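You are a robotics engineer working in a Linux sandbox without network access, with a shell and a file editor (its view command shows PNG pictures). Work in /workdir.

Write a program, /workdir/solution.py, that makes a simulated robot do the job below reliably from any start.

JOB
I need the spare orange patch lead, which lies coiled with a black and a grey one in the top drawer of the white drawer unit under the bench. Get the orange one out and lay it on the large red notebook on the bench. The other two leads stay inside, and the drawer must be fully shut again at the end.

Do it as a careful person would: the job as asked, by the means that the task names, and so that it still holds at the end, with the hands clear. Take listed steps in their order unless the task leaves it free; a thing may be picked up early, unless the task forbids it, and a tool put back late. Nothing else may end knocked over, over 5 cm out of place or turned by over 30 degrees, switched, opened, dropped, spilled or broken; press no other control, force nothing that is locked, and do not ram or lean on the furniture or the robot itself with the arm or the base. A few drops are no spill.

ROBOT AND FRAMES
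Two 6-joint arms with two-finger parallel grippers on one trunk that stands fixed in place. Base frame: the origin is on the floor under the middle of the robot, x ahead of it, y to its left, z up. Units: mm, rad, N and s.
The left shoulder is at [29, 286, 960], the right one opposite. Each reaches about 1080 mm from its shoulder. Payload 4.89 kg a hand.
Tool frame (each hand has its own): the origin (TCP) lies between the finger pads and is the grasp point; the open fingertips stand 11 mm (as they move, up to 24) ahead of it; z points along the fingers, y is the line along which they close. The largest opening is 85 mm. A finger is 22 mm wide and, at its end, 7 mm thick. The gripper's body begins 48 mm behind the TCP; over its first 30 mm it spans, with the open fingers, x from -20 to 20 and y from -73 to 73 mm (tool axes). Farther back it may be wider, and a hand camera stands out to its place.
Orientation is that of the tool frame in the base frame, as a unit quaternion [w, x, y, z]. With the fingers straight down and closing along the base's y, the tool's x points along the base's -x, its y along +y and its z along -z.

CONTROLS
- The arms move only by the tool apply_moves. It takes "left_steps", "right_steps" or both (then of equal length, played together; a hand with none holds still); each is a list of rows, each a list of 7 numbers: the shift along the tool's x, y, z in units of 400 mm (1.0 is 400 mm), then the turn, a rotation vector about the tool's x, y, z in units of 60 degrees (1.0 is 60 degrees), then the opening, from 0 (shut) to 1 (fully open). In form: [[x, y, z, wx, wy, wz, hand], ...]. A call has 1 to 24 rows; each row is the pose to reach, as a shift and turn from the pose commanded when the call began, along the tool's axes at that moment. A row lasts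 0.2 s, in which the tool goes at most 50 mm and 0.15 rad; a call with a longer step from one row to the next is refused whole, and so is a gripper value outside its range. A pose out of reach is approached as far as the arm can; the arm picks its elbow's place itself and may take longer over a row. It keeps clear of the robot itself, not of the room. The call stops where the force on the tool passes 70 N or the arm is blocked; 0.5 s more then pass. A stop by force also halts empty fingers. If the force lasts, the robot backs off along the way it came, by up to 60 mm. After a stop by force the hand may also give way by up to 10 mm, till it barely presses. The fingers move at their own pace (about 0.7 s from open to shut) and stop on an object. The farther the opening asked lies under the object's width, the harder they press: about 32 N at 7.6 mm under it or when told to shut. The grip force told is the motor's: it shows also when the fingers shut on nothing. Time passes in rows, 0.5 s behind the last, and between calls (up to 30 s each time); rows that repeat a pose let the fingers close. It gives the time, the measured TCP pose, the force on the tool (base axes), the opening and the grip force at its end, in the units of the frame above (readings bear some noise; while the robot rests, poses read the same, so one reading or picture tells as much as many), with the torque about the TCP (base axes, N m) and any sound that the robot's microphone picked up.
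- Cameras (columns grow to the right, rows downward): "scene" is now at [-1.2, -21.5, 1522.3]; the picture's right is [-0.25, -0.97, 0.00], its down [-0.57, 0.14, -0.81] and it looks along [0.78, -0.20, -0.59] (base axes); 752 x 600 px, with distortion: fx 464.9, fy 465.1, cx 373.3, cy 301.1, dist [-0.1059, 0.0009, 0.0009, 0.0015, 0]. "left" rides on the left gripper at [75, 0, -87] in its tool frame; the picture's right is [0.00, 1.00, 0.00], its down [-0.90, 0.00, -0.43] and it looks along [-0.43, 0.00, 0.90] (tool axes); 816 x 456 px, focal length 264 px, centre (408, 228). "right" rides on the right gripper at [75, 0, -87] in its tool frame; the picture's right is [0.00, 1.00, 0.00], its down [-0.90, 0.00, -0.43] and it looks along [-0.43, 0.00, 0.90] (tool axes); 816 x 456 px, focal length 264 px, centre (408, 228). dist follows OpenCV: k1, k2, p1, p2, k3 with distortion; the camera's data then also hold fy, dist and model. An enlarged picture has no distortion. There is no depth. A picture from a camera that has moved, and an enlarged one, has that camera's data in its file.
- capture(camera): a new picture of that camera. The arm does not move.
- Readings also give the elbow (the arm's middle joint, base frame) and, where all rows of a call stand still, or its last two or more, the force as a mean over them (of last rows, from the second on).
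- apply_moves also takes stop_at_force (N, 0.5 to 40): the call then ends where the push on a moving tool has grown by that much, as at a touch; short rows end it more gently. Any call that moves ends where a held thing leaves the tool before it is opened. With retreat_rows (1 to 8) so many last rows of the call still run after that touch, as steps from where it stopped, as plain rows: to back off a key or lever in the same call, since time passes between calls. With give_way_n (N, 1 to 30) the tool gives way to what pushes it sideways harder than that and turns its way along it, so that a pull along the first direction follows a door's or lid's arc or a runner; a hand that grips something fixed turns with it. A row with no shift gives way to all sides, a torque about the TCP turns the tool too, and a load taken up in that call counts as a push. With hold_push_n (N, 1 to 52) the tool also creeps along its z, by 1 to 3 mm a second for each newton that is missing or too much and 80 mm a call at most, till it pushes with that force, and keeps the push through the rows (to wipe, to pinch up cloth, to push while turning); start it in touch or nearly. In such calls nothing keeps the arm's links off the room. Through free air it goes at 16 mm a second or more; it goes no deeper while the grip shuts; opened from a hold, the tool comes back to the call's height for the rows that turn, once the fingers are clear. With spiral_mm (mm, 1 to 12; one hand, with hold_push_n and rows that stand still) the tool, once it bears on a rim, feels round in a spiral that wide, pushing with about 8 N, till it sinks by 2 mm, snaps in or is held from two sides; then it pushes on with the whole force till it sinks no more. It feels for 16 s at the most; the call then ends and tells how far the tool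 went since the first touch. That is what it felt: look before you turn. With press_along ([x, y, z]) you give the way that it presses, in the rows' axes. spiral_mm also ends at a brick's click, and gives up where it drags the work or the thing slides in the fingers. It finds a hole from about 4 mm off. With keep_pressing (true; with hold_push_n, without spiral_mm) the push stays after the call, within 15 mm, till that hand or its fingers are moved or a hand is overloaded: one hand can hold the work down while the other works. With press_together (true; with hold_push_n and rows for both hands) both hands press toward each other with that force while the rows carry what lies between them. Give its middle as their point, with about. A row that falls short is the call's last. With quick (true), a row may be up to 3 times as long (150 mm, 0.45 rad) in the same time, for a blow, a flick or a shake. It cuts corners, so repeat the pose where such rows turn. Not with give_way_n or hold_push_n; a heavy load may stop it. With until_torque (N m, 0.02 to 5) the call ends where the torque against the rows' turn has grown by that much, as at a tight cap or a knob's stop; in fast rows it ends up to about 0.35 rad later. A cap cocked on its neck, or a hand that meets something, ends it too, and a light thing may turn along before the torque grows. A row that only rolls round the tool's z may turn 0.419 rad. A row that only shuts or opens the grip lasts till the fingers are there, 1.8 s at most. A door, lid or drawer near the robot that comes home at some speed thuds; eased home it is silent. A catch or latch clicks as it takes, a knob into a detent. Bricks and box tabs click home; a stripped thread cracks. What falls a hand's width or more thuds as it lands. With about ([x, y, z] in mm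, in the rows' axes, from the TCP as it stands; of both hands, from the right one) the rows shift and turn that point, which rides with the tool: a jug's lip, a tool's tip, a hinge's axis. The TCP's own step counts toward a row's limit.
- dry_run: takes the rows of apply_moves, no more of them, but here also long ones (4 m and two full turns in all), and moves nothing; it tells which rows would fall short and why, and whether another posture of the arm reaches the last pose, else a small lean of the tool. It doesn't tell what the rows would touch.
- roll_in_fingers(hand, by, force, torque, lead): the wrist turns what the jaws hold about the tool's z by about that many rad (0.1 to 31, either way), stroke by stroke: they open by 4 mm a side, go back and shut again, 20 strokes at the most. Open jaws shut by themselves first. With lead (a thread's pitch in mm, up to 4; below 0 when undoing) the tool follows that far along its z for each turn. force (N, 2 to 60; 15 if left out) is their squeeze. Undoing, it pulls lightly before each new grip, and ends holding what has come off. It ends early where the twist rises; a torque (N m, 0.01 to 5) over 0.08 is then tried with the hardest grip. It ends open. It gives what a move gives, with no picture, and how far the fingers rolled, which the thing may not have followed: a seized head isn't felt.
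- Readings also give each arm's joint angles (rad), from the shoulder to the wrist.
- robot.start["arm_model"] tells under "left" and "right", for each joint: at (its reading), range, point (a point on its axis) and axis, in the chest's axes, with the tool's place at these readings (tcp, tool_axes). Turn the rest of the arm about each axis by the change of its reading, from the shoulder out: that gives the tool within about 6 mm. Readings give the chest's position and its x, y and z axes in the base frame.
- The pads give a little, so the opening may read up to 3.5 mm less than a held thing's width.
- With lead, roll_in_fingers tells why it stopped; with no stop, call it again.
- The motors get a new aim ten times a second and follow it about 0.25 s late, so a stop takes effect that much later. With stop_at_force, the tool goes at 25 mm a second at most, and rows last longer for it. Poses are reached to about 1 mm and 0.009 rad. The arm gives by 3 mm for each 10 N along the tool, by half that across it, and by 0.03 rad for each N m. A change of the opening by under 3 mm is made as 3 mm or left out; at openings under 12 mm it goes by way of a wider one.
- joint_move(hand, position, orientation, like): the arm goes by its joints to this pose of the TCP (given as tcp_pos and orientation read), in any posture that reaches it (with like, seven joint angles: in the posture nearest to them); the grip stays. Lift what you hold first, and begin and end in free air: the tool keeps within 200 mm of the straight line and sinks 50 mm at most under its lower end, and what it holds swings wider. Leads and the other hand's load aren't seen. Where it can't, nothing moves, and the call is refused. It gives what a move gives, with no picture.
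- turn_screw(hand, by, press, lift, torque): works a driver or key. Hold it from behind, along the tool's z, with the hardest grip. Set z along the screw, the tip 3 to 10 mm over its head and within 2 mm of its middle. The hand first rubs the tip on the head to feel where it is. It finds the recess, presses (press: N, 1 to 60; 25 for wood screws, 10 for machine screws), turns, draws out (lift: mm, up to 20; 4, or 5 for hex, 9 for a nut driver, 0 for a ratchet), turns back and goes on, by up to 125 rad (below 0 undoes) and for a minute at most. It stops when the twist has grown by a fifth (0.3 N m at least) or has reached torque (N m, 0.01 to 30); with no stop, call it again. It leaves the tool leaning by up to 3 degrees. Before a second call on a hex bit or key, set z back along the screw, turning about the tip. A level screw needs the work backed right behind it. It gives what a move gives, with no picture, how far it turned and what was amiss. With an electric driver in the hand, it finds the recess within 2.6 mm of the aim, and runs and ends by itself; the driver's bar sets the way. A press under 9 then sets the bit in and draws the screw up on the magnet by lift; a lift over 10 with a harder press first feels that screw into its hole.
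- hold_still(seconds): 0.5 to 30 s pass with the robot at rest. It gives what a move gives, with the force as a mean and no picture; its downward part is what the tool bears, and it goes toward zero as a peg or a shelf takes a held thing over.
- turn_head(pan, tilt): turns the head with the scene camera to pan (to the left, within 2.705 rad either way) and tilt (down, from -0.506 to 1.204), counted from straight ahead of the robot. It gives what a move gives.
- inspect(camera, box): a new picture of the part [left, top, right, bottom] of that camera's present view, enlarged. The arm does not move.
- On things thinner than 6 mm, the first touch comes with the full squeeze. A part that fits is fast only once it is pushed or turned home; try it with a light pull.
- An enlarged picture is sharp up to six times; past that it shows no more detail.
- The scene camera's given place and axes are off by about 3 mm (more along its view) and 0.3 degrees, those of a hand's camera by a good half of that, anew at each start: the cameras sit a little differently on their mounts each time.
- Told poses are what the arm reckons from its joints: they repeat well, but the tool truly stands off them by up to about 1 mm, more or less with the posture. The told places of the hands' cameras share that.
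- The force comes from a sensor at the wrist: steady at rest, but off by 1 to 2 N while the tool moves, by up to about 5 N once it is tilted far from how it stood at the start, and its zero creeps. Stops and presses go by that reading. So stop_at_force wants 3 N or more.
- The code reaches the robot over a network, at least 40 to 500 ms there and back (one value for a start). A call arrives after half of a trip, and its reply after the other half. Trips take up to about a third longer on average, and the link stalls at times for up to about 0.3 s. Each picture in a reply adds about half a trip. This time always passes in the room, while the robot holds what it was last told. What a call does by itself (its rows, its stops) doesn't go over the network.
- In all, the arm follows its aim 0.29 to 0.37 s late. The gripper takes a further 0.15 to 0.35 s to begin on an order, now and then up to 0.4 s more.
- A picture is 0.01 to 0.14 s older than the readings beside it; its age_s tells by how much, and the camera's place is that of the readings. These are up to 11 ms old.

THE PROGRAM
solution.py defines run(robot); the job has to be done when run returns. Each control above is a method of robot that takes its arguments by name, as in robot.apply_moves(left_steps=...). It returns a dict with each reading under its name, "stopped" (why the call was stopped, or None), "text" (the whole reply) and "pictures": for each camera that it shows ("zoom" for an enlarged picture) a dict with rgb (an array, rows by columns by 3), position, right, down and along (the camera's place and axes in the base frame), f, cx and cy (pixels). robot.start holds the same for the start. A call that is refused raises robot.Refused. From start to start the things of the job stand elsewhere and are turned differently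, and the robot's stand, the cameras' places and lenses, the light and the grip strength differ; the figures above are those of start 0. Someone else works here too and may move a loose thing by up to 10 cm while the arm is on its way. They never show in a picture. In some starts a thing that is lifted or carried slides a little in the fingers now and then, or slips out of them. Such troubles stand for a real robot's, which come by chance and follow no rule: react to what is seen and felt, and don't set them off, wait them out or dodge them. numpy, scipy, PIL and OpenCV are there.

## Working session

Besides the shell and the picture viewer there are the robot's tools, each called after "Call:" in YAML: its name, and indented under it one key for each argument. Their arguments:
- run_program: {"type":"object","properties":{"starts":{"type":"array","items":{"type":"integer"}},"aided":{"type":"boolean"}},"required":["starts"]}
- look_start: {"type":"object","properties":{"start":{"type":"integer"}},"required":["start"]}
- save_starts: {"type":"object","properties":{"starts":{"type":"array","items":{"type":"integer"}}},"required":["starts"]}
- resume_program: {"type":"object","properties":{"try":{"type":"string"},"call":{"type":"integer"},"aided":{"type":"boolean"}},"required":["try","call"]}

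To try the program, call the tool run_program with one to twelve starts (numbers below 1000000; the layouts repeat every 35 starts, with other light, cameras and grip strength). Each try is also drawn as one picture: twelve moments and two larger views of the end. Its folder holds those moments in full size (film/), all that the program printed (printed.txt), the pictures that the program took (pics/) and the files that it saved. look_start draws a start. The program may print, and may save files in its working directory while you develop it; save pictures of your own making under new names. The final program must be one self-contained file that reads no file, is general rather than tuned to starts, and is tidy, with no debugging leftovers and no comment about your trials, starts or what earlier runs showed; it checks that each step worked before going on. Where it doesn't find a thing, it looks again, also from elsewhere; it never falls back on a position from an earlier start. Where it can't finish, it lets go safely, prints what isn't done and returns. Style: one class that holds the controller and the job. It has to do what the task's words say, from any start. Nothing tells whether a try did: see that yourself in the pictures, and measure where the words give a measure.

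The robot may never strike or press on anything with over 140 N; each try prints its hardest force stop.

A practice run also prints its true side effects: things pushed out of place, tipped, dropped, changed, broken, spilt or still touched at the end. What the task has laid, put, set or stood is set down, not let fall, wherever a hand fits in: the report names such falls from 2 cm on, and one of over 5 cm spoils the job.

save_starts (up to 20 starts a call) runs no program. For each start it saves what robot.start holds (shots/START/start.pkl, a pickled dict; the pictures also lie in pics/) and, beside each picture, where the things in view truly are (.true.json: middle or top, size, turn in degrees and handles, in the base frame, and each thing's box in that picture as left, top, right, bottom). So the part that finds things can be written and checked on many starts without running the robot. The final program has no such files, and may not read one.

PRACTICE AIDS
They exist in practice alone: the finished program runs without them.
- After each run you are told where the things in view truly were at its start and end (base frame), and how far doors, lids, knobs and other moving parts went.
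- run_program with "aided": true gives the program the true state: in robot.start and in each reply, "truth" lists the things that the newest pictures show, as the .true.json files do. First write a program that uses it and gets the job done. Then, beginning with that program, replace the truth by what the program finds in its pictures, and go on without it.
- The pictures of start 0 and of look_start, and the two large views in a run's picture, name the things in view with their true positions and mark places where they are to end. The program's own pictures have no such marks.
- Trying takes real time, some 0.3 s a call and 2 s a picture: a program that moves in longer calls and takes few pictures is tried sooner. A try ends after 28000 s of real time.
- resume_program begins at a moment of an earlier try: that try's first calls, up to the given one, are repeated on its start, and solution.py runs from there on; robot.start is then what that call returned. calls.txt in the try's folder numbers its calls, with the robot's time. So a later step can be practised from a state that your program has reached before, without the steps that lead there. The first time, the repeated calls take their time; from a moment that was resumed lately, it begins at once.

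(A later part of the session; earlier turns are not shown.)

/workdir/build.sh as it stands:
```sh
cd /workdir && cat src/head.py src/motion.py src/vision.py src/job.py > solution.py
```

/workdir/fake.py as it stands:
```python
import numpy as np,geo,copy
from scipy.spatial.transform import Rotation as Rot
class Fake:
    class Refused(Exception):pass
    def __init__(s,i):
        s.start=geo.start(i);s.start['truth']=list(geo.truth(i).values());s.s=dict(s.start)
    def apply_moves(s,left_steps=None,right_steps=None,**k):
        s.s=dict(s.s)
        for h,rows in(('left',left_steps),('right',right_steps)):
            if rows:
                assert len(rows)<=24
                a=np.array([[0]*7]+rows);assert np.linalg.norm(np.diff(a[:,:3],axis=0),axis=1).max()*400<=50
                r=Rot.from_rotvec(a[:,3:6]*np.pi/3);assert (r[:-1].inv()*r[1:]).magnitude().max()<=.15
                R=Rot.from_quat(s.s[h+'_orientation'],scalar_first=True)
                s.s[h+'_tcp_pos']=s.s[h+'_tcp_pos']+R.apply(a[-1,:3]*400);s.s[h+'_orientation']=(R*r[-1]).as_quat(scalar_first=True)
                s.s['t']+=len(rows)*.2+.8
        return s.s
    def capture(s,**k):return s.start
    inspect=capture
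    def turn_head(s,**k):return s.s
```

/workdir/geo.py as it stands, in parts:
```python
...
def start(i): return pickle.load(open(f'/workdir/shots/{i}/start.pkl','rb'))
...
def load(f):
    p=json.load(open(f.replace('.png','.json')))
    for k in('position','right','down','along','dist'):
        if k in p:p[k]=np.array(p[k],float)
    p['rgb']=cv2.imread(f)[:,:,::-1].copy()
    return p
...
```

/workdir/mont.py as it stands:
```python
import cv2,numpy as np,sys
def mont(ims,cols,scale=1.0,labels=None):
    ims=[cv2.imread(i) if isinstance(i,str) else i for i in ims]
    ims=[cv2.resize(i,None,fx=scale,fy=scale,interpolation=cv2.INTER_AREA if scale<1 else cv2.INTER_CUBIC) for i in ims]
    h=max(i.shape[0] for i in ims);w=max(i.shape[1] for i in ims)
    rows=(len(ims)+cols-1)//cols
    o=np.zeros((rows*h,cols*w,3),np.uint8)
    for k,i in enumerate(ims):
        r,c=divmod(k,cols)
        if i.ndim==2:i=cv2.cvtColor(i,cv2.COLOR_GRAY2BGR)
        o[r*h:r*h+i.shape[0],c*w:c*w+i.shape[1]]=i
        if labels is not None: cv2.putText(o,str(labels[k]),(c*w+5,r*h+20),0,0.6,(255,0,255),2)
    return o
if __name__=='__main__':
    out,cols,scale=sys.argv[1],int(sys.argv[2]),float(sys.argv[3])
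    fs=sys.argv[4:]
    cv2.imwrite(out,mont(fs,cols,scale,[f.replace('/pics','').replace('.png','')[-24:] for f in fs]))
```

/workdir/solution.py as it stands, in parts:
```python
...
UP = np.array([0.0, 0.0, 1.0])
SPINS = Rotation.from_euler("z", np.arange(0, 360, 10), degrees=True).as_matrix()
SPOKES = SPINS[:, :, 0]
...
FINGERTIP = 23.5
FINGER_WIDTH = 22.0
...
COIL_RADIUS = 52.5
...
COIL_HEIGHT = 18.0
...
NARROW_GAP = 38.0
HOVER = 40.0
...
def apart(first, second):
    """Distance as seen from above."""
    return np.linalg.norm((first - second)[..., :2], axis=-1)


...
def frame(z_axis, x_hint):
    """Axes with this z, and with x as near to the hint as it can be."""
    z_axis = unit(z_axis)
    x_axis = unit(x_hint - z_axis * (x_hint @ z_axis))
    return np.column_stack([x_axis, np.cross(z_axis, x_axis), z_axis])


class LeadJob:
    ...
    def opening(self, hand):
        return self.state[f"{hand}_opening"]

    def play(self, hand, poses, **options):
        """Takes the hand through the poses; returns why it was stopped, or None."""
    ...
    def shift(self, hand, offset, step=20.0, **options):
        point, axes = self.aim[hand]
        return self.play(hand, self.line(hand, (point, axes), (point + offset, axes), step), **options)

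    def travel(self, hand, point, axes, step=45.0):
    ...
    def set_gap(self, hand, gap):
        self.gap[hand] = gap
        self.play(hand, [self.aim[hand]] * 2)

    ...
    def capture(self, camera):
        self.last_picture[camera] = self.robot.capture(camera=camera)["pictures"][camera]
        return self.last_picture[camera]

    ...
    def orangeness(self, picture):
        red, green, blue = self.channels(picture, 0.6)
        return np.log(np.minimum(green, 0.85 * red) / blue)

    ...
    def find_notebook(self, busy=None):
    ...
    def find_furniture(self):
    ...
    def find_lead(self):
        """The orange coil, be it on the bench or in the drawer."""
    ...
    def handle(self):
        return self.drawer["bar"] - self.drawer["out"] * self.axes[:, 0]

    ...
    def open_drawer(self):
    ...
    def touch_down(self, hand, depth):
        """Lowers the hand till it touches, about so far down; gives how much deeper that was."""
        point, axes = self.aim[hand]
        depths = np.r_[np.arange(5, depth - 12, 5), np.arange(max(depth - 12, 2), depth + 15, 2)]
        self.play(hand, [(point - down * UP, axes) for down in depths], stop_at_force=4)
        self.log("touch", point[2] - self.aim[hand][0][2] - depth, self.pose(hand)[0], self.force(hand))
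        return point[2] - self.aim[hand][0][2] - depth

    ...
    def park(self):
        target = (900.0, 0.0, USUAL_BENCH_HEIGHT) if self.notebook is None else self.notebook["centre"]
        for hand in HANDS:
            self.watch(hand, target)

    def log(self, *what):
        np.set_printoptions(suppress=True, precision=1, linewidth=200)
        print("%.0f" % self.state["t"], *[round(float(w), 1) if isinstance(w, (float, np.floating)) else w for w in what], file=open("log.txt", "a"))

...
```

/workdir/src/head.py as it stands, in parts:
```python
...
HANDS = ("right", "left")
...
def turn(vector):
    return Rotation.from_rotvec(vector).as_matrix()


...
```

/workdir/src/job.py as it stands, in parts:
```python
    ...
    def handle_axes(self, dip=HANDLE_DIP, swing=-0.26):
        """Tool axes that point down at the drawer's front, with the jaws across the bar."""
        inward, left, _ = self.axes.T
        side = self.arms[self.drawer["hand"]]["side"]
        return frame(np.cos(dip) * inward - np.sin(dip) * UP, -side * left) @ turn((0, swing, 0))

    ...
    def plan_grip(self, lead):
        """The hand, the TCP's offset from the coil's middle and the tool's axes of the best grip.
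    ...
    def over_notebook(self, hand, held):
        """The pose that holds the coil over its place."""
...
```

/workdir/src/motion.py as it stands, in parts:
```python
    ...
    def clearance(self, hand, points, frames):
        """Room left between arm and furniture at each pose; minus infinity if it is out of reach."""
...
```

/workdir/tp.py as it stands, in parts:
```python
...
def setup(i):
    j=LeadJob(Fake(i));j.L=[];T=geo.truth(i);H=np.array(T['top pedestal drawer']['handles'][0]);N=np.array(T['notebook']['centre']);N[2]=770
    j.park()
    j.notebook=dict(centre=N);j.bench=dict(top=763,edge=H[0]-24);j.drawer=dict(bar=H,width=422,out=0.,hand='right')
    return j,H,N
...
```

```bash
cd /workdir && cat > tq.py <<'EOF'
from solution import *
import geo,glob,sys
from mont import mont
for s in sys.argv[1:]:
    d=f'runs/013_start{s}'
    fs=sorted(glob.glob(d+'/pics/*left.png'))[1:]
    lines=open(d+'/exp.txt').read().strip().split('\n')
    k=0;print('==',s,len(fs))
    for l in lines:
        n=sum(w in('g','l','h','m') for w in l.split())
        seq=fs[k+1:k+1+n];k+=n+2
        M=[]
        for f in seq:
            im=cv2.GaussianBlur(cv2.imread(f).astype(np.float32),(0,0),1.2)+10
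            m=np.clip((np.log(im[...,2]/im[...,0])-.6)/.3,0,1)*np.clip((im[...,2]-60)/20,0,1)
            m[:110]=0;m[:,470:]=0;m[:,:120]=0
            M.append(m)
        out=[]
        for m in M:
            n_,lab,st,_=cv2.connectedComponentsWithStats((m>.5).astype(np.uint8))
            col=m[130:,300:320].mean(1);row=m[255:275,120:300].mean(0)
            out.append('(%.0f %.0f)'%((col*np.arange(len(col))).sum()/(col.sum()+1e-6),(row*np.arange(len(row))).sum()/(row.sum()+1e-6)))
        print(l[:7],*out,l[l.find('FAIL'):] if 'FAIL' in l else '',seq[:1])
EOF
python tq.py 52 8 43 11 46 81
```

```text
== 52 62
lean 0  (39 64) (41 67) (40 67) (41 67) (38 67) (38 67) FAIL the left arm has no  ['runs/013_start52/pics/053_left.png']
lean 0  (35 63) (36 68) (36 68) (36 68) (31 82) (31 82) FAIL the left arm has no  ['runs/013_start52/pics/085_left.png']
lean 28 (45 78) (44 82) (44 82) (45 81) (42 81) (41 81) (39 81)  ['runs/013_start52/pics/116_left.png']
lean 28 (33 73) (33 74) (33 73) (33 73) (32 73) (32 73) (32 73)  ['runs/013_start52/pics/149_left.png']
lean 0  (31 63) (32 64) (32 64) (32 64) (31 75) (31 75) FAIL the left arm has no  ['runs/013_start52/pics/182_left.png']
lean 0  (31 67) (28 70) (28 70) (28 70) (28 70) (28 70) FAIL the left arm has no  ['runs/013_start52/pics/211_left.png']
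lean 28 (39 79) (39 79) (39 79) (38 79) (38 79) (38 79) (38 79)  ['runs/013_start52/pics/239_left.png']
lean 28 (65 75) FAIL slip at lift ['runs/013_start52/pics/270_left.png']
== 8 69
lean 0  (51 60) (44 62) (44 62) (44 62) (42 62) (42 62) (41 60)  ['runs/013_start8/pics/053_left.png']
lean 0  (37 57) (38 60) (38 59) (38 59) (38 60) (38 59) (37 59)  ['runs/013_start8/pics/088_left.png']
lean 28 (35 69) (36 68) (36 68) (36 68) (35 67) (35 67) (33 66)  ['runs/013_start8/pics/122_left.png']
lean 28 (40 73) (40 73) (40 73) (40 72) (39 72) (39 71) (39 71)  ['runs/013_start8/pics/155_left.png']
lean 0  (49 61) (49 62) (48 62) (49 62) (51 62) (50 62) (51 60)  ['runs/013_start8/pics/187_left.png']
lean 0  (0 58) (0 59) (0 59) (0 60) (0 64) (0 64) (0 63)  ['runs/013_start8/pics/218_left.png']
lean 28 (80 58) (79 58) (80 59) (81 58) FAIL stopped in row 4 (le ['runs/013_start8/pics/247_left.png']
lean 28 (81 71) (80 71) (81 70) (80 70) (80 70) (80 70) (76 69)  ['runs/013_start8/pics/271_left.png']
== 43 72
lean 0  (53 64) (50 68) (50 68) (48 70) (41 68) (41 67) (44 62)  ['runs/013_start43/pics/051_left.png']
lean 0  (40 63) (39 68) (39 66) (39 66) (38 68) (38 67) (41 64)  ['runs/013_start43/pics/086_left.png']
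lean 28 (37 76) (35 83) (35 83) (36 82) (35 82) (35 82) (36 81)  ['runs/013_start43/pics/120_left.png']
lean 28 (41 81) (40 81) (40 80) (41 80) (40 80) (40 79) (40 79)  ['runs/013_start43/pics/153_left.png']
lean 0  (51 68) (50 70) (51 70) (50 70) (51 69) (50 70) (51 68)  ['runs/013_start43/pics/185_left.png']
lean 0  (47 63) (46 66) (47 66) (46 66) (46 69) (47 69) (48 67)  ['runs/013_start43/pics/217_left.png']
lean 28 (122 78) (121 79) (122 79) (121 78) (124 78) (123 78) (122 76)  ['runs/013_start43/pics/247_left.png']
lean 28 (107 80) (100 81) (98 81) (100 81) (43 100) (43 100) (43 97)  ['runs/013_start43/pics/276_left.png']
== 11 66
lean 0  (50 48) (47 51) (46 52) (45 52) (39 51) (38 54) (41 49)  ['runs/013_start11/pics/053_left.png']
lean 0  (44 50) (42 54) (42 53) (42 53) (30 63) (30 66) (35 59)  ['runs/013_start11/pics/089_left.png']
lean 28 (33 65) (34 64) (34 63) (33 64) (33 63) (33 64) (34 60)  ['runs/013_start11/pics/123_left.png']
lean 28 (40 64) FAIL slip at lift ['runs/013_start11/pics/156_left.png']
lean 0  (44 48) (44 52) (44 54) (44 53) (39 53) (39 53) (44 51)  ['runs/013_start11/pics/174_left.png']
lean 0  (49 53) (49 56) (49 56) (49 56) (47 56) (48 56) (51 52)  ['runs/013_start11/pics/205_left.png']
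lean 28 (90 61) (94 65) (93 65) (96 66) (89 66) (88 66) (84 65)  ['runs/013_start11/pics/236_left.png']
lean 28 (77 63) (80 67) (81 68) (81 67) (82 68) (82 68) (80 63)  ['runs/013_start11/pics/268_left.png']
== 46 72
lean 0  (45 62) (42 66) (43 66) (41 67) (37 68) (37 68) (37 63)  ['runs/013_start46/pics/052_left.png']
lean 0  (41 60) (39 64) (39 65) (39 63) (36 63) (36 63) (36 59)  ['runs/013_start46/pics/087_left.png']
lean 28 (39 76) (38 76) (38 76) (38 76) (38 76) (38 76) (38 76)  ['runs/013_start46/pics/121_left.png']
lean 28 (36 76) (36 76) (36 76) (36 75) (37 75) (37 75) (37 76)  ['runs/013_start46/pics/154_left.png']
lean 0  (42 64) (41 64) (41 65) (41 65) (39 65) (39 65) (42 65)  ['runs/013_start46/pics/186_left.png']
lean 0  (45 61) (44 64) (43 64) (44 64) (43 65) (42 65) (45 65)  ['runs/013_start46/pics/218_left.png']
lean 28 (268 76) (261 76) (264 76) (257 76) (264 76) (259 76) (268 76)  ['runs/013_start46/pics/249_left.png']
lean 28 (113 74) (117 76) (117 76) (117 76) (107 76) (108 76) (108 74)  ['runs/013_start46/pics/280_left.png']
== 81 72
lean 0  (51 57) (47 60) (47 60) (48 60) (38 62) (38 61) (40 54)  ['runs/013_start81/pics/052_left.png']
lean 0  (44 57) (35 60) (34 62) (34 63) (32 62) (32 53) (33 52)  ['runs/013_start81/pics/087_left.png']
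lean 28 (64 74) (33 70) (33 70) (33 70) (33 70) (33 70) (33 70)  ['runs/013_start81/pics/121_left.png']
lean 28 (42 74) (38 74) (37 75) (37 75) (37 75) (37 75) (37 75)  ['runs/013_start81/pics/154_left.png']
lean 0  (39 60) (39 60) (39 60) (39 60) (37 61) (37 60) (40 58)  ['runs/013_start81/pics/186_left.png']
lean 0  (40 59) (40 59) (40 59) (41 59) (39 59) (39 59) (40 58)  ['runs/013_start81/pics/218_left.png']
lean 28 (119 72) (118 72) (121 73) (118 73) (120 72) (121 72) (114 72)  ['runs/013_start81/pics/249_left.png']
lean 28 (90 67) (90 68) (90 67) (90 67) (94 67) (96 67) (94 67)  ['runs/013_start81/pics/280_left.png']
```

```bash
cd /workdir && sh build.sh && python - <<'EOF'
import json
c={}
for s,v in zip((46,78,81,8,43,11),((0,5),(0,8),(0,11),(28,5),(28,8),(28,11))):
    c[round(json.load(open(f'runs/013_start{s}/pics/000_scene.json'))['f'],1)]=v
print(c)
open('solution.py','a').write('''

COND=%r
def run(robot):
    np.set_printoptions(suppress=True, precision=1, linewidth=200)
    j=LeadJob(robot)
    lean,up=COND[min(COND,key=lambda f:abs(f-robot.start['pictures']['scene']['f']))]
    j.park();j.find_notebook();j.find_furniture();j.open_drawer();j.park()
    lead=j.find_lead()
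    hand='left';out=open('exp.txt','w');print('lean',lean,'up',up,file=out)
    home=j.handle()+[270,-85,-17];lean=np.radians(lean)
    def true():
        t=min([t for t in robot.capture(camera=hand)['truth'] if 'lead' in t['name']],key=lambda t:apart(np.array(t['centre']),home))
        return np.array(t['centre']),t['yaw'],t['size']
    axes = frame(np.array([np.sin(lean), 0, -np.cos(lean)]), SPOKES[0])
    height = FINGERTIP * np.cos(lean) + FINGER_WIDTH / 2 * abs(np.sin(lean)) - COIL_HEIGHT / 2
    offset = np.array([-0.6 * FINGERTIP * np.sin(lean), -COIL_RADIUS, height])
    S=SPINS[26];o,a=S@offset,S@axes
    j.gap[hand]=NARROW_GAP
    j.travel(hand,lead['centre']+o+HOVER*UP,a)
    d=np.degrees(np.arctan2(lead['tie'][1],lead['tie'][0]))-true()[1];print('tie-yaw',d,file=out)
    for k in range(14):
        c,yaw,_=true()
        j.play(hand,j.line(hand,j.aim[hand],(c+o+25*UP,a),25))
        line='ang %%4.0f'%%((np.degrees(np.arctan2(o[1],o[0]))-yaw-d+180)%%360-180)
        j.touch_down(hand,25);j.shift(hand,(1+up*(k>0))*UP);j.set_gap(hand,0.0);line+=' w %%.1f'%%j.opening(hand)
        z=j.aim[hand][0][2]
        if j.shift(hand,30*UP,8):
            line+=' SLIP'
            j.set_gap(hand,NARROW_GAP);c=true()[0]
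            j.play(hand,j.line(hand,j.aim[hand],(c+o+25*UP,a),25));j.touch_down(hand,25);j.shift(hand,UP);j.set_gap(hand,0.0)
            z=j.aim[hand][0][2]
        s=j.play(hand,j.line(hand,j.aim[hand],(home+SPINS[29]@offset+35*UP,SPINS[29]@axes),25))
        c,_,size=true()
        line+=' -> %%.1f dz %%.0f %%s %%s'%%(j.opening(hand),c[2]-499-(j.aim[hand][0][2]-z),size[2],s and 'LATE SLIP' or '')
        j.shift(hand,-(33-up)*UP,8)
        j.set_gap(hand,NARROW_GAP);j.shift(hand,25*UP)
        print(line,file=out,flush=True)
''' % c)
EOF
```

```text
{430.4: (0, 5), 456.1: (0, 8), 412.8: (0, 11), 432.0: (28, 5), 419.2: (28, 8), 412.2: (28, 11)}
```

Call:
run_program:
  starts: [46,78,81,8,43,11]
  aided: true

```text
start 46: the program ran to its end; ended at 260 s after 189 calls; force stops 0; side effects: drawers drawer3 was changed; picture: runs/014_start46/film.png
truly, at the start (base frame, mm): notebook middle [1018.0, 29.0, 766.0], turned 71.0 degrees; top pedestal drawer middle [1156.0, -20.0, 503.0], slid to 0.0 (shut 0.0, open 455.0)
truly, at the end (base frame, mm): coiled patch lead middle [729.0, -110.0, 499.0], turned -4.0 degrees; notebook middle [1018.0, 29.0, 766.0], turned 71.0 degrees; top pedestal drawer middle [701.0, -20.0, 503.0], slid to 454.5 (shut 0.0, open 455.0); coiled patch lead middle [642.0, 19.0, 499.0], turned -90.0 degrees; coiled patch lead middle [873.0, 10.0, 499.0], turned 10.0 degrees
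truly, parts that move: top pedestal drawer slides from 0 (shut) to 455 (open) mm: 0 at the start, 0 to 455 on the way, 454.5 at the end; middle pedestal drawer slides from 0 (shut) to 455 (open) mm: 0 at the start, 0 to 0 on the way, 0 at the end; ink pad lid turns from 0 (shut) to 115 (open) degrees: -0 at the start, -0 to -0 on the way, -0 at the end

start 78: the program ran to its end; ended at 263 s after 189 calls; force stops 0; side effects: drawers drawer3 was changed; picture: runs/014_start78/film.png
truly, at the start (base frame, mm): notebook middle [1011.0, -26.0, 766.0], turned 130.0 degrees; top pedestal drawer middle [1156.0, -70.0, 503.0], slid to 0.0 (shut 0.0, open 455.0)
truly, at the end (base frame, mm): coiled patch lead middle [728.0, -159.0, 499.0], turned -15.0 degrees; notebook middle [1011.0, -26.0, 766.0], turned 130.0 degrees; top pedestal drawer middle [701.0, -70.0, 503.0], slid to 455.0 (shut 0.0, open 455.0); coiled patch lead middle [641.0, -37.0, 499.0], turned -90.0 degrees; coiled patch lead middle [872.0, -46.0, 499.0], turned 10.0 degrees
truly, parts that move: top pedestal drawer slides from 0 (shut) to 455 (open) mm: 0 at the start, 0 to 455 on the way, 455 at the end; middle pedestal drawer slides from 0 (shut) to 455 (open) mm: 0 at the start, 0 to 0 on the way, 0 at the end; ink pad lid turns from 0 (shut) to 115 (open) degrees: -0 at the start, -0 to -0 on the way, -0 at the end

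start 81: the program ran to its end; ended at 267 s after 189 calls; force stops 0; side effects: drawers drawer3 was changed; picture: runs/014_start81/film.png
truly, at the start (base frame, mm): notebook middle [1018.0, 29.0, 766.0], turned 71.0 degrees; top pedestal drawer middle [1156.0, -20.0, 503.0], slid to 0.0 (shut 0.0, open 455.0)
truly, at the end (base frame, mm): coiled patch lead middle [728.0, -112.0, 499.0], turned 8.0 degrees; notebook middle [1018.0, 29.0, 766.0], turned 71.0 degrees; top pedestal drawer middle [701.0, -20.0, 503.0], slid to 454.7 (shut 0.0, open 455.0); coiled patch lead middle [642.0, 19.0, 499.0], turned -90.0 degrees; coiled patch lead middle [872.0, 10.0, 499.0], turned 10.0 degrees
truly, parts that move: top pedestal drawer slides from 0 (shut) to 455 (open) mm: 0 at the start, 0 to 455 on the way, 454.7 at the end; middle pedestal drawer slides from 0 (shut) to 455 (open) mm: 0 at the start, 0 to 0 on the way, 0 at the end; ink pad lid turns from 0 (shut) to 115 (open) degrees: -0 at the start, -0 to -0 on the way, -0 at the end

start 8: the program ran to its end; ended at 287 s after 195 calls; force stops 0; side effects: drawers drawer3 was changed; picture: runs/014_start8/film.png
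truly, at the start (base frame, mm): notebook middle [1011.0, -26.0, 766.0], turned 130.0 degrees; top pedestal drawer middle [1156.0, -70.0, 503.0], slid to 0.0 (shut 0.0, open 455.0)
truly, at the end (base frame, mm): coiled patch lead middle [726.0, -160.0, 499.0], turned -49.0 degrees; notebook middle [1011.0, -26.0, 766.0], turned 130.0 degrees; top pedestal drawer middle [701.0, -70.0, 503.0], slid to 455.0 (shut 0.0, open 455.0); coiled patch lead middle [641.0, -37.0, 499.0], turned -90.0 degrees; coiled patch lead middle [872.0, -46.0, 499.0], turned 10.0 degrees
truly, parts that move: top pedestal drawer slides from 0 (shut) to 455 (open) mm: 0 at the start, 0 to 455 on the way, 455 at the end; middle pedestal drawer slides from 0 (shut) to 455 (open) mm: 0 at the start, 0 to 0 on the way, 0 at the end; ink pad lid turns from 0 (shut) to 115 (open) degrees: -0 at the start, -0 to -0 on the way, -0 at the end

start 43: the program ran to its end; ended at 272 s after 195 calls; force stops 0; side effects: drawers drawer3 was changed; picture: runs/014_start43/film.png
truly, at the start (base frame, mm): notebook middle [1011.0, -26.0, 766.0], turned 130.0 degrees; top pedestal drawer middle [1156.0, -70.0, 503.0], slid to 0.0 (shut 0.0, open 455.0)
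truly, at the end (base frame, mm): coiled patch lead middle [730.0, -156.0, 499.0], turned 18.0 degrees; notebook middle [1011.0, -26.0, 766.0], turned 130.0 degrees; top pedestal drawer middle [701.0, -70.0, 503.0], slid to 455.0 (shut 0.0, open 455.0); coiled patch lead middle [641.0, -37.0, 499.0], turned -90.0 degrees; coiled patch lead middle [872.0, -46.0, 499.0], turned 10.0 degrees
truly, parts that move: top pedestal drawer slides from 0 (shut) to 455 (open) mm: 0 at the start, 0 to 455 on the way, 455 at the end; middle pedestal drawer slides from 0 (shut) to 455 (open) mm: 0 at the start, 0 to 0 on the way, 0 at the end; ink pad lid turns from 0 (shut) to 115 (open) degrees: -0 at the start, -0 to -0 on the way, -0 at the end

start 11: the program ran to its end; ended at 333 s after 213 calls; force stops 0; side effects: drawers drawer3 was changed; picture: runs/014_start11/film.png
truly, at the start (base frame, mm): notebook middle [1018.0, 29.0, 766.0], turned 71.0 degrees; top pedestal drawer middle [1156.0, -20.0, 503.0], slid to 0.0 (shut 0.0, open 455.0)
truly, at the end (base frame, mm): coiled patch lead middle [731.0, -107.0, 499.0], turned 48.0 degrees; notebook middle [1018.0, 29.0, 766.0], turned 71.0 degrees; top pedestal drawer middle [701.0, -20.0, 503.0], slid to 454.9 (shut 0.0, open 455.0); coiled patch lead middle [641.0, 19.0, 499.0], turned -90.0 degrees; coiled patch lead middle [872.0, 10.0, 499.0], turned 10.0 degrees
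truly, parts that move: top pedestal drawer slides from 0 (shut) to 455 (open) mm: 0 at the start, 0 to 455 on the way, 454.9 at the end; middle pedestal drawer slides from 0 (shut) to 455 (open) mm: 0 at the start, 0 to 0 on the way, 0 at the end; ink pad lid turns from 0 (shut) to 115 (open) degrees: -0 at the start, -0 to -0 on the way, -0 at the end
```

```bash
cd /workdir && paste runs/014_start{46,78,81}/exp.txt | column -t -s$'\t'; paste runs/014_start{8,43,11}/exp.txt | column -t -s$'\t'
```

```text
bash: column: command not found
bash: column: command not found
```

```bash
cd /workdir && pr -m -t -w 160 runs/014_start{46,78,81}/exp.txt; pr -m -t -w 160 runs/014_start{8,43,11}/exp.txt
```

```text
lean 0 up 5					     lean 0 up 8					  lean 0 up 11
tie-yaw 88.0					     tie-yaw 85.0					  tie-yaw 85.0
ang  122 w 19.2 -> 18.9 dz -0 18.0		     ang  125 w 18.8 -> 18.8 dz -1 18.0			  ang  125 w 20.0 -> 20.0 dz -1 18.0
ang   96 w 17.8 -> 17.8 dz -0 18.0		     ang   98 w 18.1 -> 18.1 dz -0 18.0			  ang	96 w 17.9 -> 17.9 dz 0 18.0
ang   71 w 16.4 -> 16.4 dz 1 18.0		     ang   73 w 16.3 -> 16.3 dz 1 18.0			  ang	67 w 16.1 -> 15.6 dz -1 18.0
ang   46 w 14.3 -> 14.3 dz 1 18.0		     ang   48 w 14.4 -> 14.4 dz 0 18.0			  ang	39 w 13.6 -> 13.1 dz 0 18.0
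ang   20 w 13.3 -> 13.3 dz 1 18.0		     ang   23 w 12.3 -> 12.3 dz 1 18.0			  ang	13 w 12.9 -> 12.9 dz 0 18.0
ang   -7 w 12.2 -> 12.2 dz 1 18.0		     ang   -1 w 10.1 -> 10.1 dz -0 18.0			  ang  -15 w 13.1 -> 13.1 dz 0 18.0
ang  -36 w 13.6 -> 13.6 dz 1 18.0		     ang  -25 w 10.8 -> 10.8 dz 1 18.0			  ang  -46 w 18.4 -> 18.4 dz 0 18.0
ang  -66 w 17.5 -> 17.1 dz -0 18.0		     ang  -55 w 17.7 -> 17.7 dz -0 18.0			  ang  -76 w 16.3 -> 16.3 dz 0 18.0
ang -100 w 19.2 -> 19.2 dz -0 18.0		     ang  -89 w 16.3 -> 16.3 dz 1 18.0			  ang -109 w 18.9 -> 18.9 dz 0 18.0
ang -133 w 21.7 -> 21.7 dz -0 18.0		     ang -119 w 18.8 -> 18.8 dz -0 18.0			  ang -141 w 20.5 -> 20.5 dz 0 18.0
ang -166 w 22.8 -> 22.8 dz -0 18.0		     ang -150 w 20.3 -> 20.3 dz -0 18.0			  ang -172 w 21.6 -> 21.6 dz 0 18.0
ang  164 w 22.8 -> 22.8 dz -0 18.0		     ang -179 w 19.9 -> 19.9 dz -1 18.0			  ang  159 w 22.8 -> 22.3 dz 0 18.0
ang  136 w 21.7 -> 21.7 dz 1 18.0		     ang  154 w 19.9 -> 19.9 dz -0 18.0			  ang  130 w 22.1 -> 21.6 dz 0 18.0
ang  110 w 18.9 -> 18.9 dz 1 18.0		     ang  126 w 19.9 -> 19.6 dz -0 18.0			  ang  101 w 18.9 -> 18.9 dz 0 18.0
lean 28 up 5					     lean 28 up 8					  lean 28 up 11
tie-yaw 88.0					     tie-yaw 85.0					  tie-yaw 88.0
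ang  115 w 20.9 -> 0.0 dz -38 18.0 LATE SLIP	     ang  118 w 21.3 -> 20.3 dz -0 18.0			  ang  115 w 22.0 -> 20.9 dz -0 18.0
ang  111 w 18.3 -> 18.1 dz -1 18.0		     ang   93 w 19.2 -> 16.3 dz -7 18.0			  ang	92 w 17.6 -> 15.5 dz -4 18.0
ang   86 w 17.6 -> 17.6 dz 1 18.0		     ang   62 w 16.3 -> 14.1 dz -9 18.0			  ang	58 w 13.3 SLIP -> 15.5 dz -0 18.0
ang   62 w 16.4 -> 16.4 dz 0 18.0		     ang   32 w 14.1 -> 12.0 dz -7 18.0			  ang	34 w 11.5 -> 11.2 dz -2 18.0
ang   38 w 14.8 -> 14.8 dz 1 18.0		     ang    2 w 11.2 -> 10.8 dz -3 18.0			  ang	-2 w 10.1 -> 10.1 dz 1 18.0
ang   15 w 12.7 -> 11.2 dz -4 18.0		     ang  -29 w 11.2 -> 10.4 dz -2 18.0			  ang  -34 w 10.8 SLIP -> 13.3 dz 0 18.0
ang   -6 w 10.4 -> 10.4 dz -0 18.0		     ang  -63 w 18.1 -> 18.1 dz -0 18.0			  ang  -71 w 14.8 SLIP -> 18.0 dz 1 18.0
ang  -34 w 10.8 -> 10.8 dz -2 18.0		     ang  -95 w 15.6 -> 15.6 dz 0 18.0			  ang -109 w 18.4 -> 18.4 dz 1 18.0
ang  -66 w 18.1 -> 18.1 dz 0 18.0		     ang -125 w 18.1 -> 18.1 dz 1 18.0			  ang -145 w 19.4 -> 19.4 dz -0 18.0
ang  -97 w 16.0 -> 16.0 dz 1 18.0		     ang -155 w 19.2 -> 19.2 dz 0 18.0			  ang  178 w 20.2 -> 20.2 dz -0 18.0
ang -129 w 19.2 -> 18.1 dz 0 18.0		     ang  177 w 19.9 SLIP -> 20.7 dz 0 18.0		  ang  148 w 19.1 SLIP -> 21.6 dz -0 18.0
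ang -157 w 20.0 SLIP -> 21.6 dz -8 18.0		     ang  148 w 19.2 -> 19.2 dz 0 18.0			  ang  120 w 18.0 -> 18.0 dz -0 18.0
ang  178 w 22.0 -> 21.6 dz -0 18.0		     ang  118 w 18.4 -> 16.7 dz -5 18.0			  ang	90 w 15.5 -> 15.5 dz 1 18.0
ang  150 w 22.0 -> 22.0 dz -0 18.0		     ang   90 w 16.0 -> 15.6 dz -1 18.0			  ang	59 w 13.3 -> 12.2 dz -2 18.0
```

```bash
cd /workdir && sh build.sh && cat > tn.py <<'EOF'
from solution import *
import geo,glob,sys
from mont import mont
j=LeadJob.__new__(LeadJob);j.axes=np.eye(3);ims=[]
for d in sorted(glob.glob('runs/011_*')):
    fs=sorted(glob.glob(d+'/pics/*.png'))[3:]
    own=[k for k,f in enumerate(fs) if f.endswith(('left.png','right.png'))]
    k=own[2]
    for f in fs[k-2:k+1]:
        im=cv2.imread(f);ims.append(cv2.resize(im,None,fx=300/im.shape[0],fy=300/im.shape[0],interpolation=cv2.INTER_AREA)[:,:480])
    p=geo.load(fs[k]);o=np.clip(j.orangeness(p)*200,0,255).astype(np.uint8)
    ims.append(cv2.resize(o,None,fx=300/456,fy=300/456)[:,:480])
cv2.imwrite('tmp/a.png',mont(ims,4,.95))
EOF
python tn.py
```

```text
(no output)
```

View /workdir/tmp/a.png

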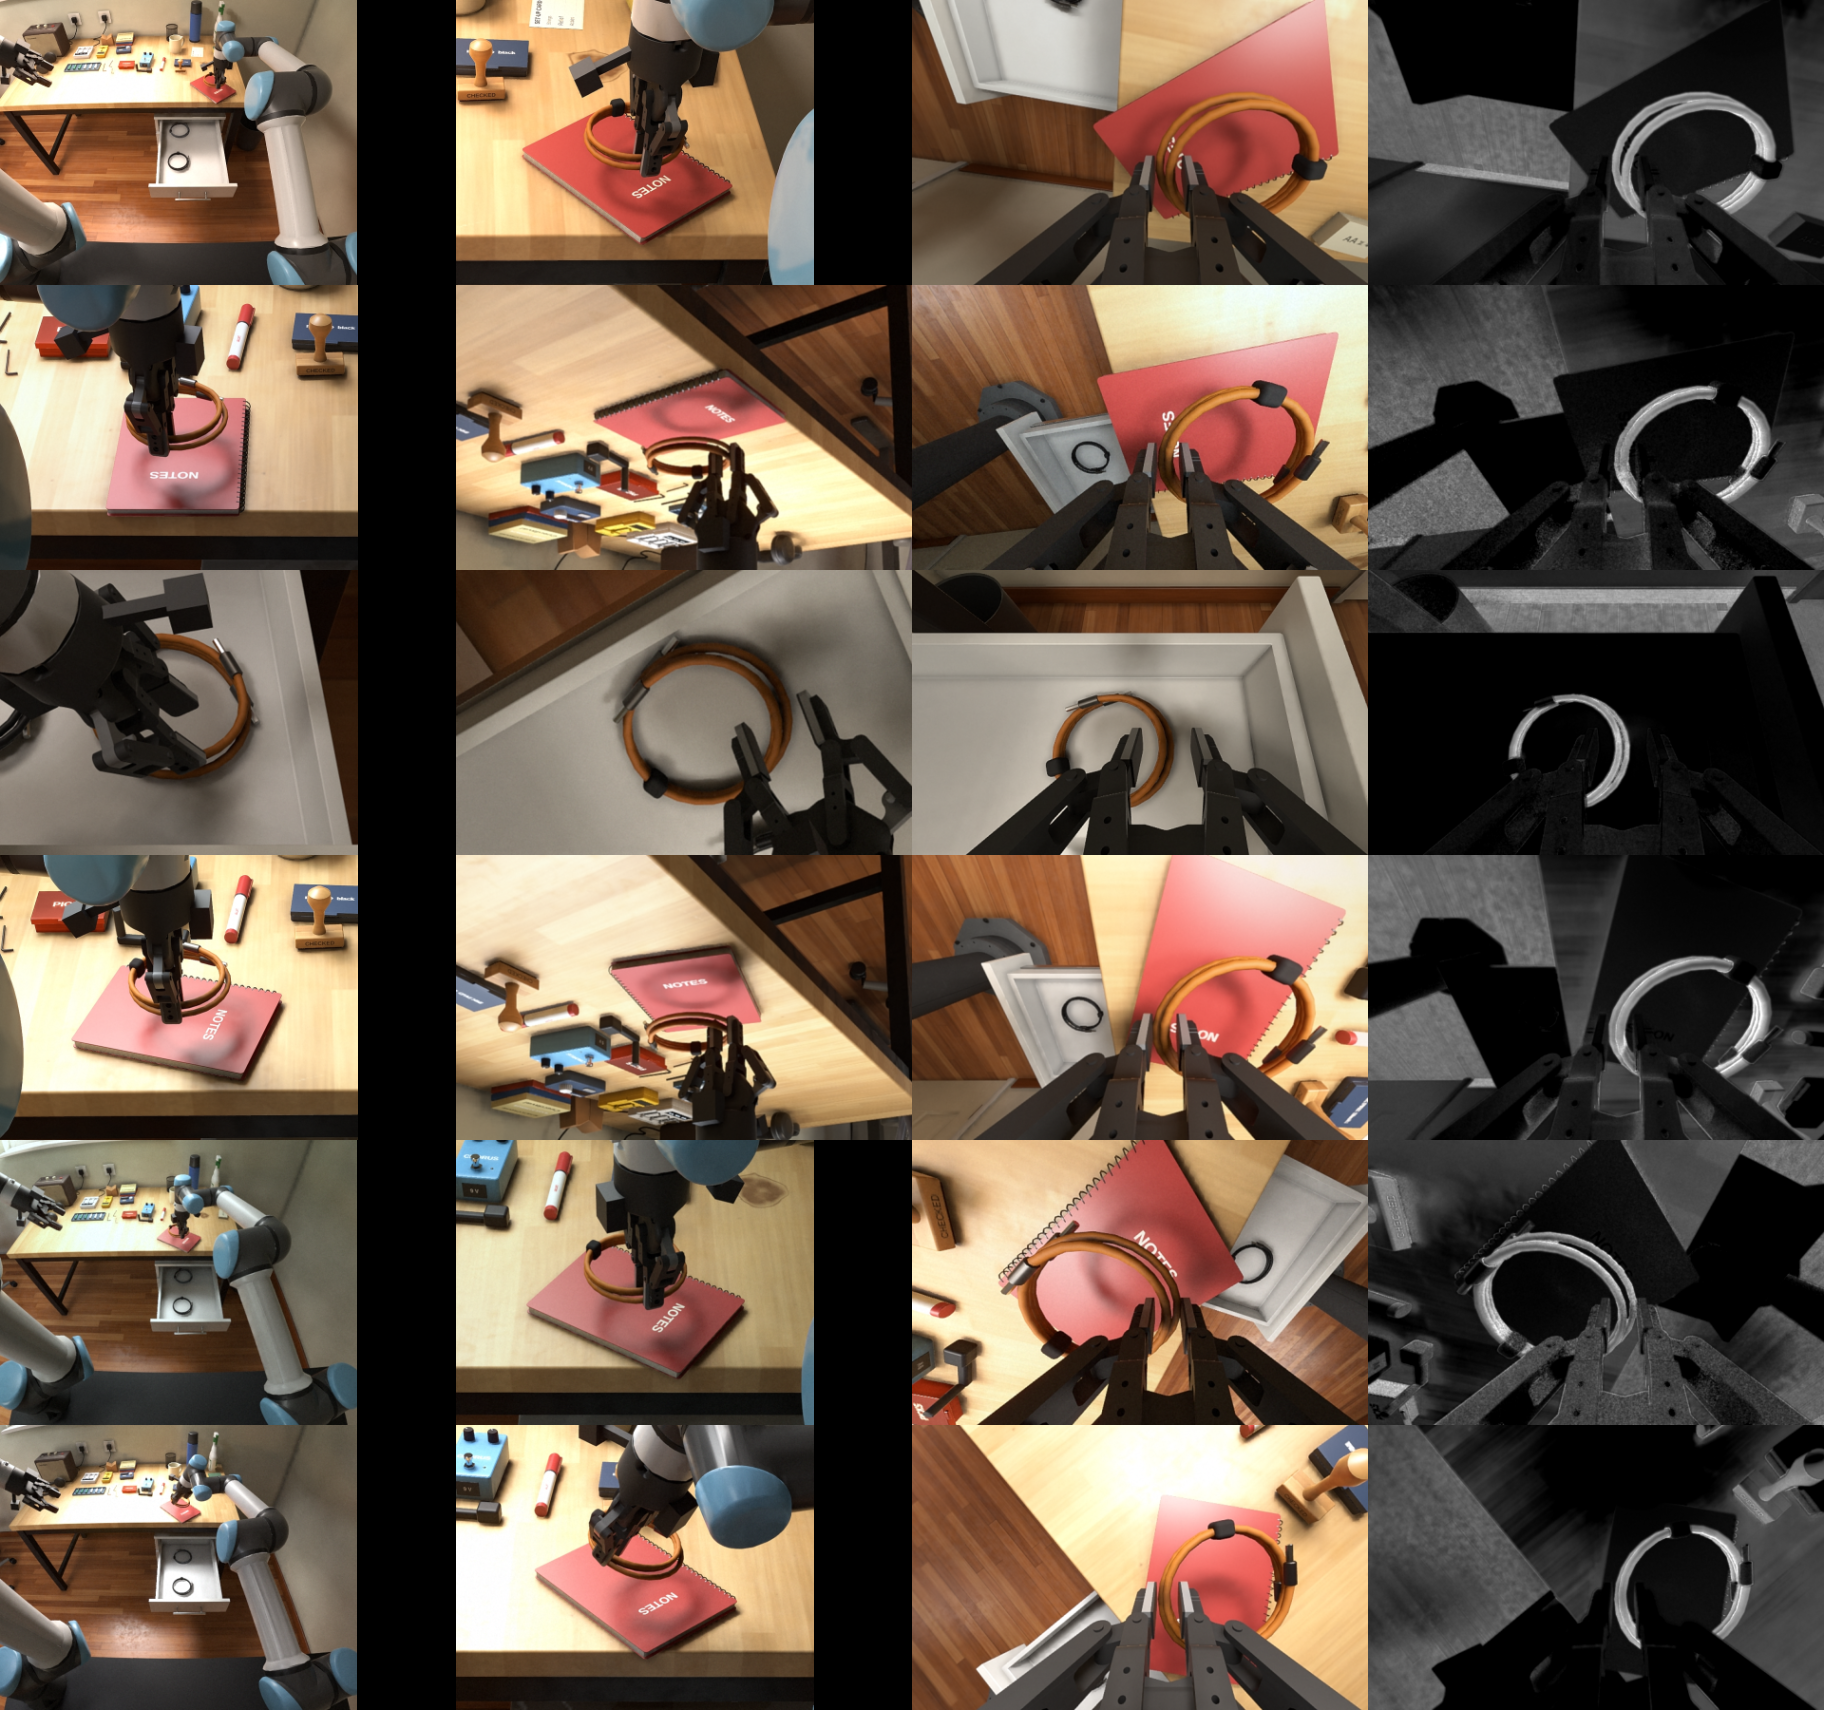

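```bash
cd /workdir && cat > tm.py <<'EOF'
from tp import *
for i in (3,0,17):
    j,H,N=setup(i);j.drawer['out']=min(455,H[0]-430);print('H',H,'out',j.drawer['out'])
    for depth in (116,150,200,300,345,370,395,420,445):
        row=[]
        for y in (-100,-50,0):
            c=j.handle()+[depth,y,-17];j.L=[]
            try:
                hand,off,ax=j.plan_grip(dict(centre=c,others=[]))
                j.park();j.travel(hand,c+off+HOVER*UP,ax)
                j.load[hand]=list((60*SPOKES[::3]-9*UP-off)@ax)
                j.travel(hand,*j.over_notebook(hand,-off@ax),25)
                row.append('%s %5s lean %3.0f'%(hand[0],j.L[0].split()[1],np.degrees(np.arcsin(ax[2,0]))))
            except RuntimeError as e:row.append(str(e)[-16:])
            j.load={h:[] for h in HANDS}
        print('  ',depth,' | '.join(row))
EOF
python tm.py; grep -h LEAD runs/010_start*/printed.txt | awk 'NR%3==1'; grep -h "^v1" runs/010_start*/printed.txt | cut -c1-22
```

```text
H [815. -70. 516.] out 385.0
   116 l  -6.5 lean   0 | l  -6.4 lean   0 | r  -6.9 lean   0
   150 l  -7.2 lean   0 | l  -7.2 lean   0 | r  -7.9 lean   0
   200 r  -8.2 lean   0 | r  -8.3 lean   0 | r  -8.3 lean   0
   300 r  -8.2 lean   0 | r  -8.3 lean   0 | r  -8.3 lean   0
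   345 r  -6.5 lean   0 | r  -6.5 lean   0 | r  -6.4 lean   0
   370 l   0.4 lean -28 | l   0.4 lean -28 | r   0.3 lean -28
   395 r  25.8 lean  55 | r   6.9 lean -28 | r   7.0 lean -28
   420  is out of reach |  is out of reach |  is out of reach
   445  is out of reach |  is out of reach |  is out of reach
H [865. -70. 516.] out 435.0
   116 r  -3.2 lean  14 | r  -5.5 lean   0 | r  -7.4 lean   0
   150 r  -7.3 lean   0 | r  -7.1 lean   0 | r  -8.5 lean   0
   200 r  -8.7 lean   0 | r  -8.8 lean   0 | r  -8.7 lean   0
   300 r  -8.7 lean   0 | r  -8.8 lean   0 | r  -8.8 lean   0
   345 r  -8.7 lean   0 | r  -8.7 lean   0 | r  -8.8 lean   0
   370 r  -8.7 lean   0 | r  -8.7 lean   0 | r  -8.8 lean   0
   395 r  -7.0 lean   0 | r  -6.9 lean   0 | r  -6.9 lean   0
   420 r   0.4 lean -28 | r   0.4 lean -28 | r   0.4 lean -28
   445 r  25.7 lean  55 | r   7.0 lean -28 | r   6.9 lean -28
H [ 915. -120.  516.] out 455
   116 l  14.4 lean  42 | l  14.6 lean  42 | l  14.8 lean  42
   150 l  13.3 lean  42 | l  13.5 lean  42 | l  13.7 lean  42
   200 l  11.9 lean  42 | l  11.9 lean  42 | l  12.0 lean  42
   300 l  11.8 lean  42 | l  11.8 lean  42 | l  11.9 lean  42
   345 l  11.7 lean  42 | l  11.7 lean  42 | l  11.8 lean  42
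   370 l  11.7 lean  42 | l  11.7 lean  42 | l  11.8 lean  42
   395 r  16.7 lean  42 | l  11.7 lean  42 | l  11.8 lean  42
   420 r  16.5 lean  42 | l  11.7 lean  42 | l  11.8 lean  42
   445 r  16.9 lean  42 | r  14.3 lean  42 | l  11.8 lean  42
LEAD [279. -95. -17.] [119.0, 118.0, 18.0] -40.0
LEAD [ 280.2 -100.   -17. ] [119.0, 118.0, 18.0] -40.0
LEAD [278.3 -99.  -17. ] [119.0, 118.0, 18.0] -67.0
LEAD [ 280.3 -104.   -17. ] [119.0, 118.0, 18.0] -40.0
LEAD [ 343.4 -103.   -17. ] [119.0, 118.0, 18.0] -25.0
LEAD [ 280.3 -101.   -17. ] [119.0, 118.0, 18.0] -40.0
LEAD [ 279.9 -101.   -17. ] [119.0, 118.0, 18.0] -40.0
LEAD [255.8 -89.  -17. ] [119.0, 118.0, 18.0] -6.0
LEAD [309.5 -93.  -17. ] [119.0, 118.0, 18.0] 119.0
LEAD [266. -96. -17.] [119.0, 118.0, 18.0] -51.0
LEAD [ 280.1 -104.   -17. ] [119.0, 118.0, 18.0] -40.0
LEAD [ 283.1 -104.   -17. ] [119.0, 118.0, 18.0] 83.0
v1 12.8 [634.  -24.3 5
v1 14.7 [684.7  25.1 5
v1 13.2 [684.8 -74.2 5
v1 15.9 [584.2 -24.6 5
v1 11.5 [634.9 -25.7 5
v1 14.1 [584.4 -24.7 5
v1 14.5 [634.9  24.9 5
v1 11.2 [635.  -74.6 5
v1 12.0 [634.   25.3 5
v1 13.5 [634.8 -75.1 5
v1 12.9 [684.7 -24.9 5
v1 17.3 [584.  -25.3 5
```

```bash
cd /workdir && cat > tm2.py <<'EOF'
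from tp import *
j,H,N=setup(3)
for y in(-20,-120):
 j.drawer['bar']=np.array([815.,y,516])
 for out in (385,405,430,455):
  j.drawer['out']=out;row=[]
  for dip in (45,50,55,60,65,70):
    ax=j.handle_axes(np.radians(dip));h=j.handle()
    a=j.clearance('right',[h,h-35*ax[:,2]],[ax,ax])
    b=j.clearance('right',*zip(*j.line('right',(h-35*ax[:,2],ax),(h+[20,0,110],j.handle_axes(np.radians(70))),10))).min()
    row.append('%d: %4.0f %4.0f %4.0f'%(dip,*a,b))
  print(y,out,' | '.join(row))
EOF
python tm2.py
```

```text
-20 385 45:    8   19   12 | 50:    7   28   13 | 55:    5   25   13 | 60:    2   20   11 | 65:   -2   15    9 | 70:   -8    9    7
-20 405 45:    8   -1   -4 | 50:    7   13   -4 | 55:    5   12   -2 | 60:    2    7    1 | 65:   -2    6    7 | 70:   -8    9    7
-20 430 45:    7  -25  -24 | 50:    7   -7  -23 | 55:    5   -5  -22 | 60:    2   -7  -18 | 65:   -2  -12  -14 | 70:   -8   -6   -4
-20 455 45:  -11  -42  -43 | 50:   -8  -32  -42 | 55:    5  -20  -38 | 60:    2  -20  -39 | 65:   -2  -24  -35 | 70:   -8  -27  -26
-120 385 45:    8   19    2 | 50:    7   24    2 | 55:    5   18    4 | 60:    2   11    6 | 65:   -2   10    9 | 70:   -8    9    7
-120 405 45:    8   -1  -15 | 50:    7   10  -14 | 55:    5    7  -12 | 60:    2    1  -11 | 65:   -2   -6   -7 | 70:   -8    2    5
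-120 430 45:    7  -25  -34 | 50:    7   -7  -35 | 55:    5   -9  -33 | 60:    2  -14  -32 | 65:   -2  -20  -27 | 70:   -8  -21  -18
-120 455 45:  -11  -42  -48 | 50:   -8  -32  -48 | 55:    5  -22  -48 | 60:    2  -26  -48 | 65:   -2  -32  -46 | 70:   -8  -39  -42
```

```bash
cd /workdir && cat > tm2.py <<'EOF'
from tp import *
j,H,N=setup(3);j.drawer['out']=385
for depth in (400,420,445,465):
  row=[]
  for y in(-100,-50,0):
    c=j.handle()+[depth,y,-17]
    P=list(itertools.product((35,42,50),(-.26,0,.26),(0,45,90,135,180,-45,-90,-135)))
    F=np.array([j.handle_axes(np.radians(d),s)@turn(np.radians(r)*UP) for d,s,r in P])
    pts=c-[20,0,0]+[0,0,2]-FINGERTIP*F[:,:,2]
    j2=j.furniture;j.furniture=lambda:[b for k,b in enumerate(j2()) if k!=4]
    room=np.min([j.clearance('right',pts+o,F) for o in([0,0,0],[0,0,25],[-90,0,0],[-90,0,25])],axis=0)
    del j.furniture
    row.append('%s %.0f (plain %.0f, under %.0f)'%(P[room.argmax()],room.max(),room[P.index((42,0,180))],room[P.index((50,0,90))]))
  print(depth,' | '.join(row))
EOF
python tm2.py
```

```text
400 (50, 0.26, 0) -4 (plain -30, under -9) | (50, 0.26, 0) -0 (plain -30, under -5) | (50, 0.26, 0) 4 (plain -31, under -4)
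420 (50, 0.26, 0) -5 (plain -44, under -9) | (50, 0.26, 0) -1 (plain -43, under -6) | (50, 0.26, 0) 2 (plain -42, under -4)
445 (50, 0.26, 45) -6 (plain -45, under -9) | (50, 0.26, 45) -6 (plain -44, under -6) | (50, 0.26, 45) -6 (plain -43, under -6)
465 (50, 0.26, 90) -20 (plain -35, under -20) | (50, -0.26, 90) -20 (plain -34, under -20) | (50, -0.26, 90) -20 (plain -32, under -20)
```

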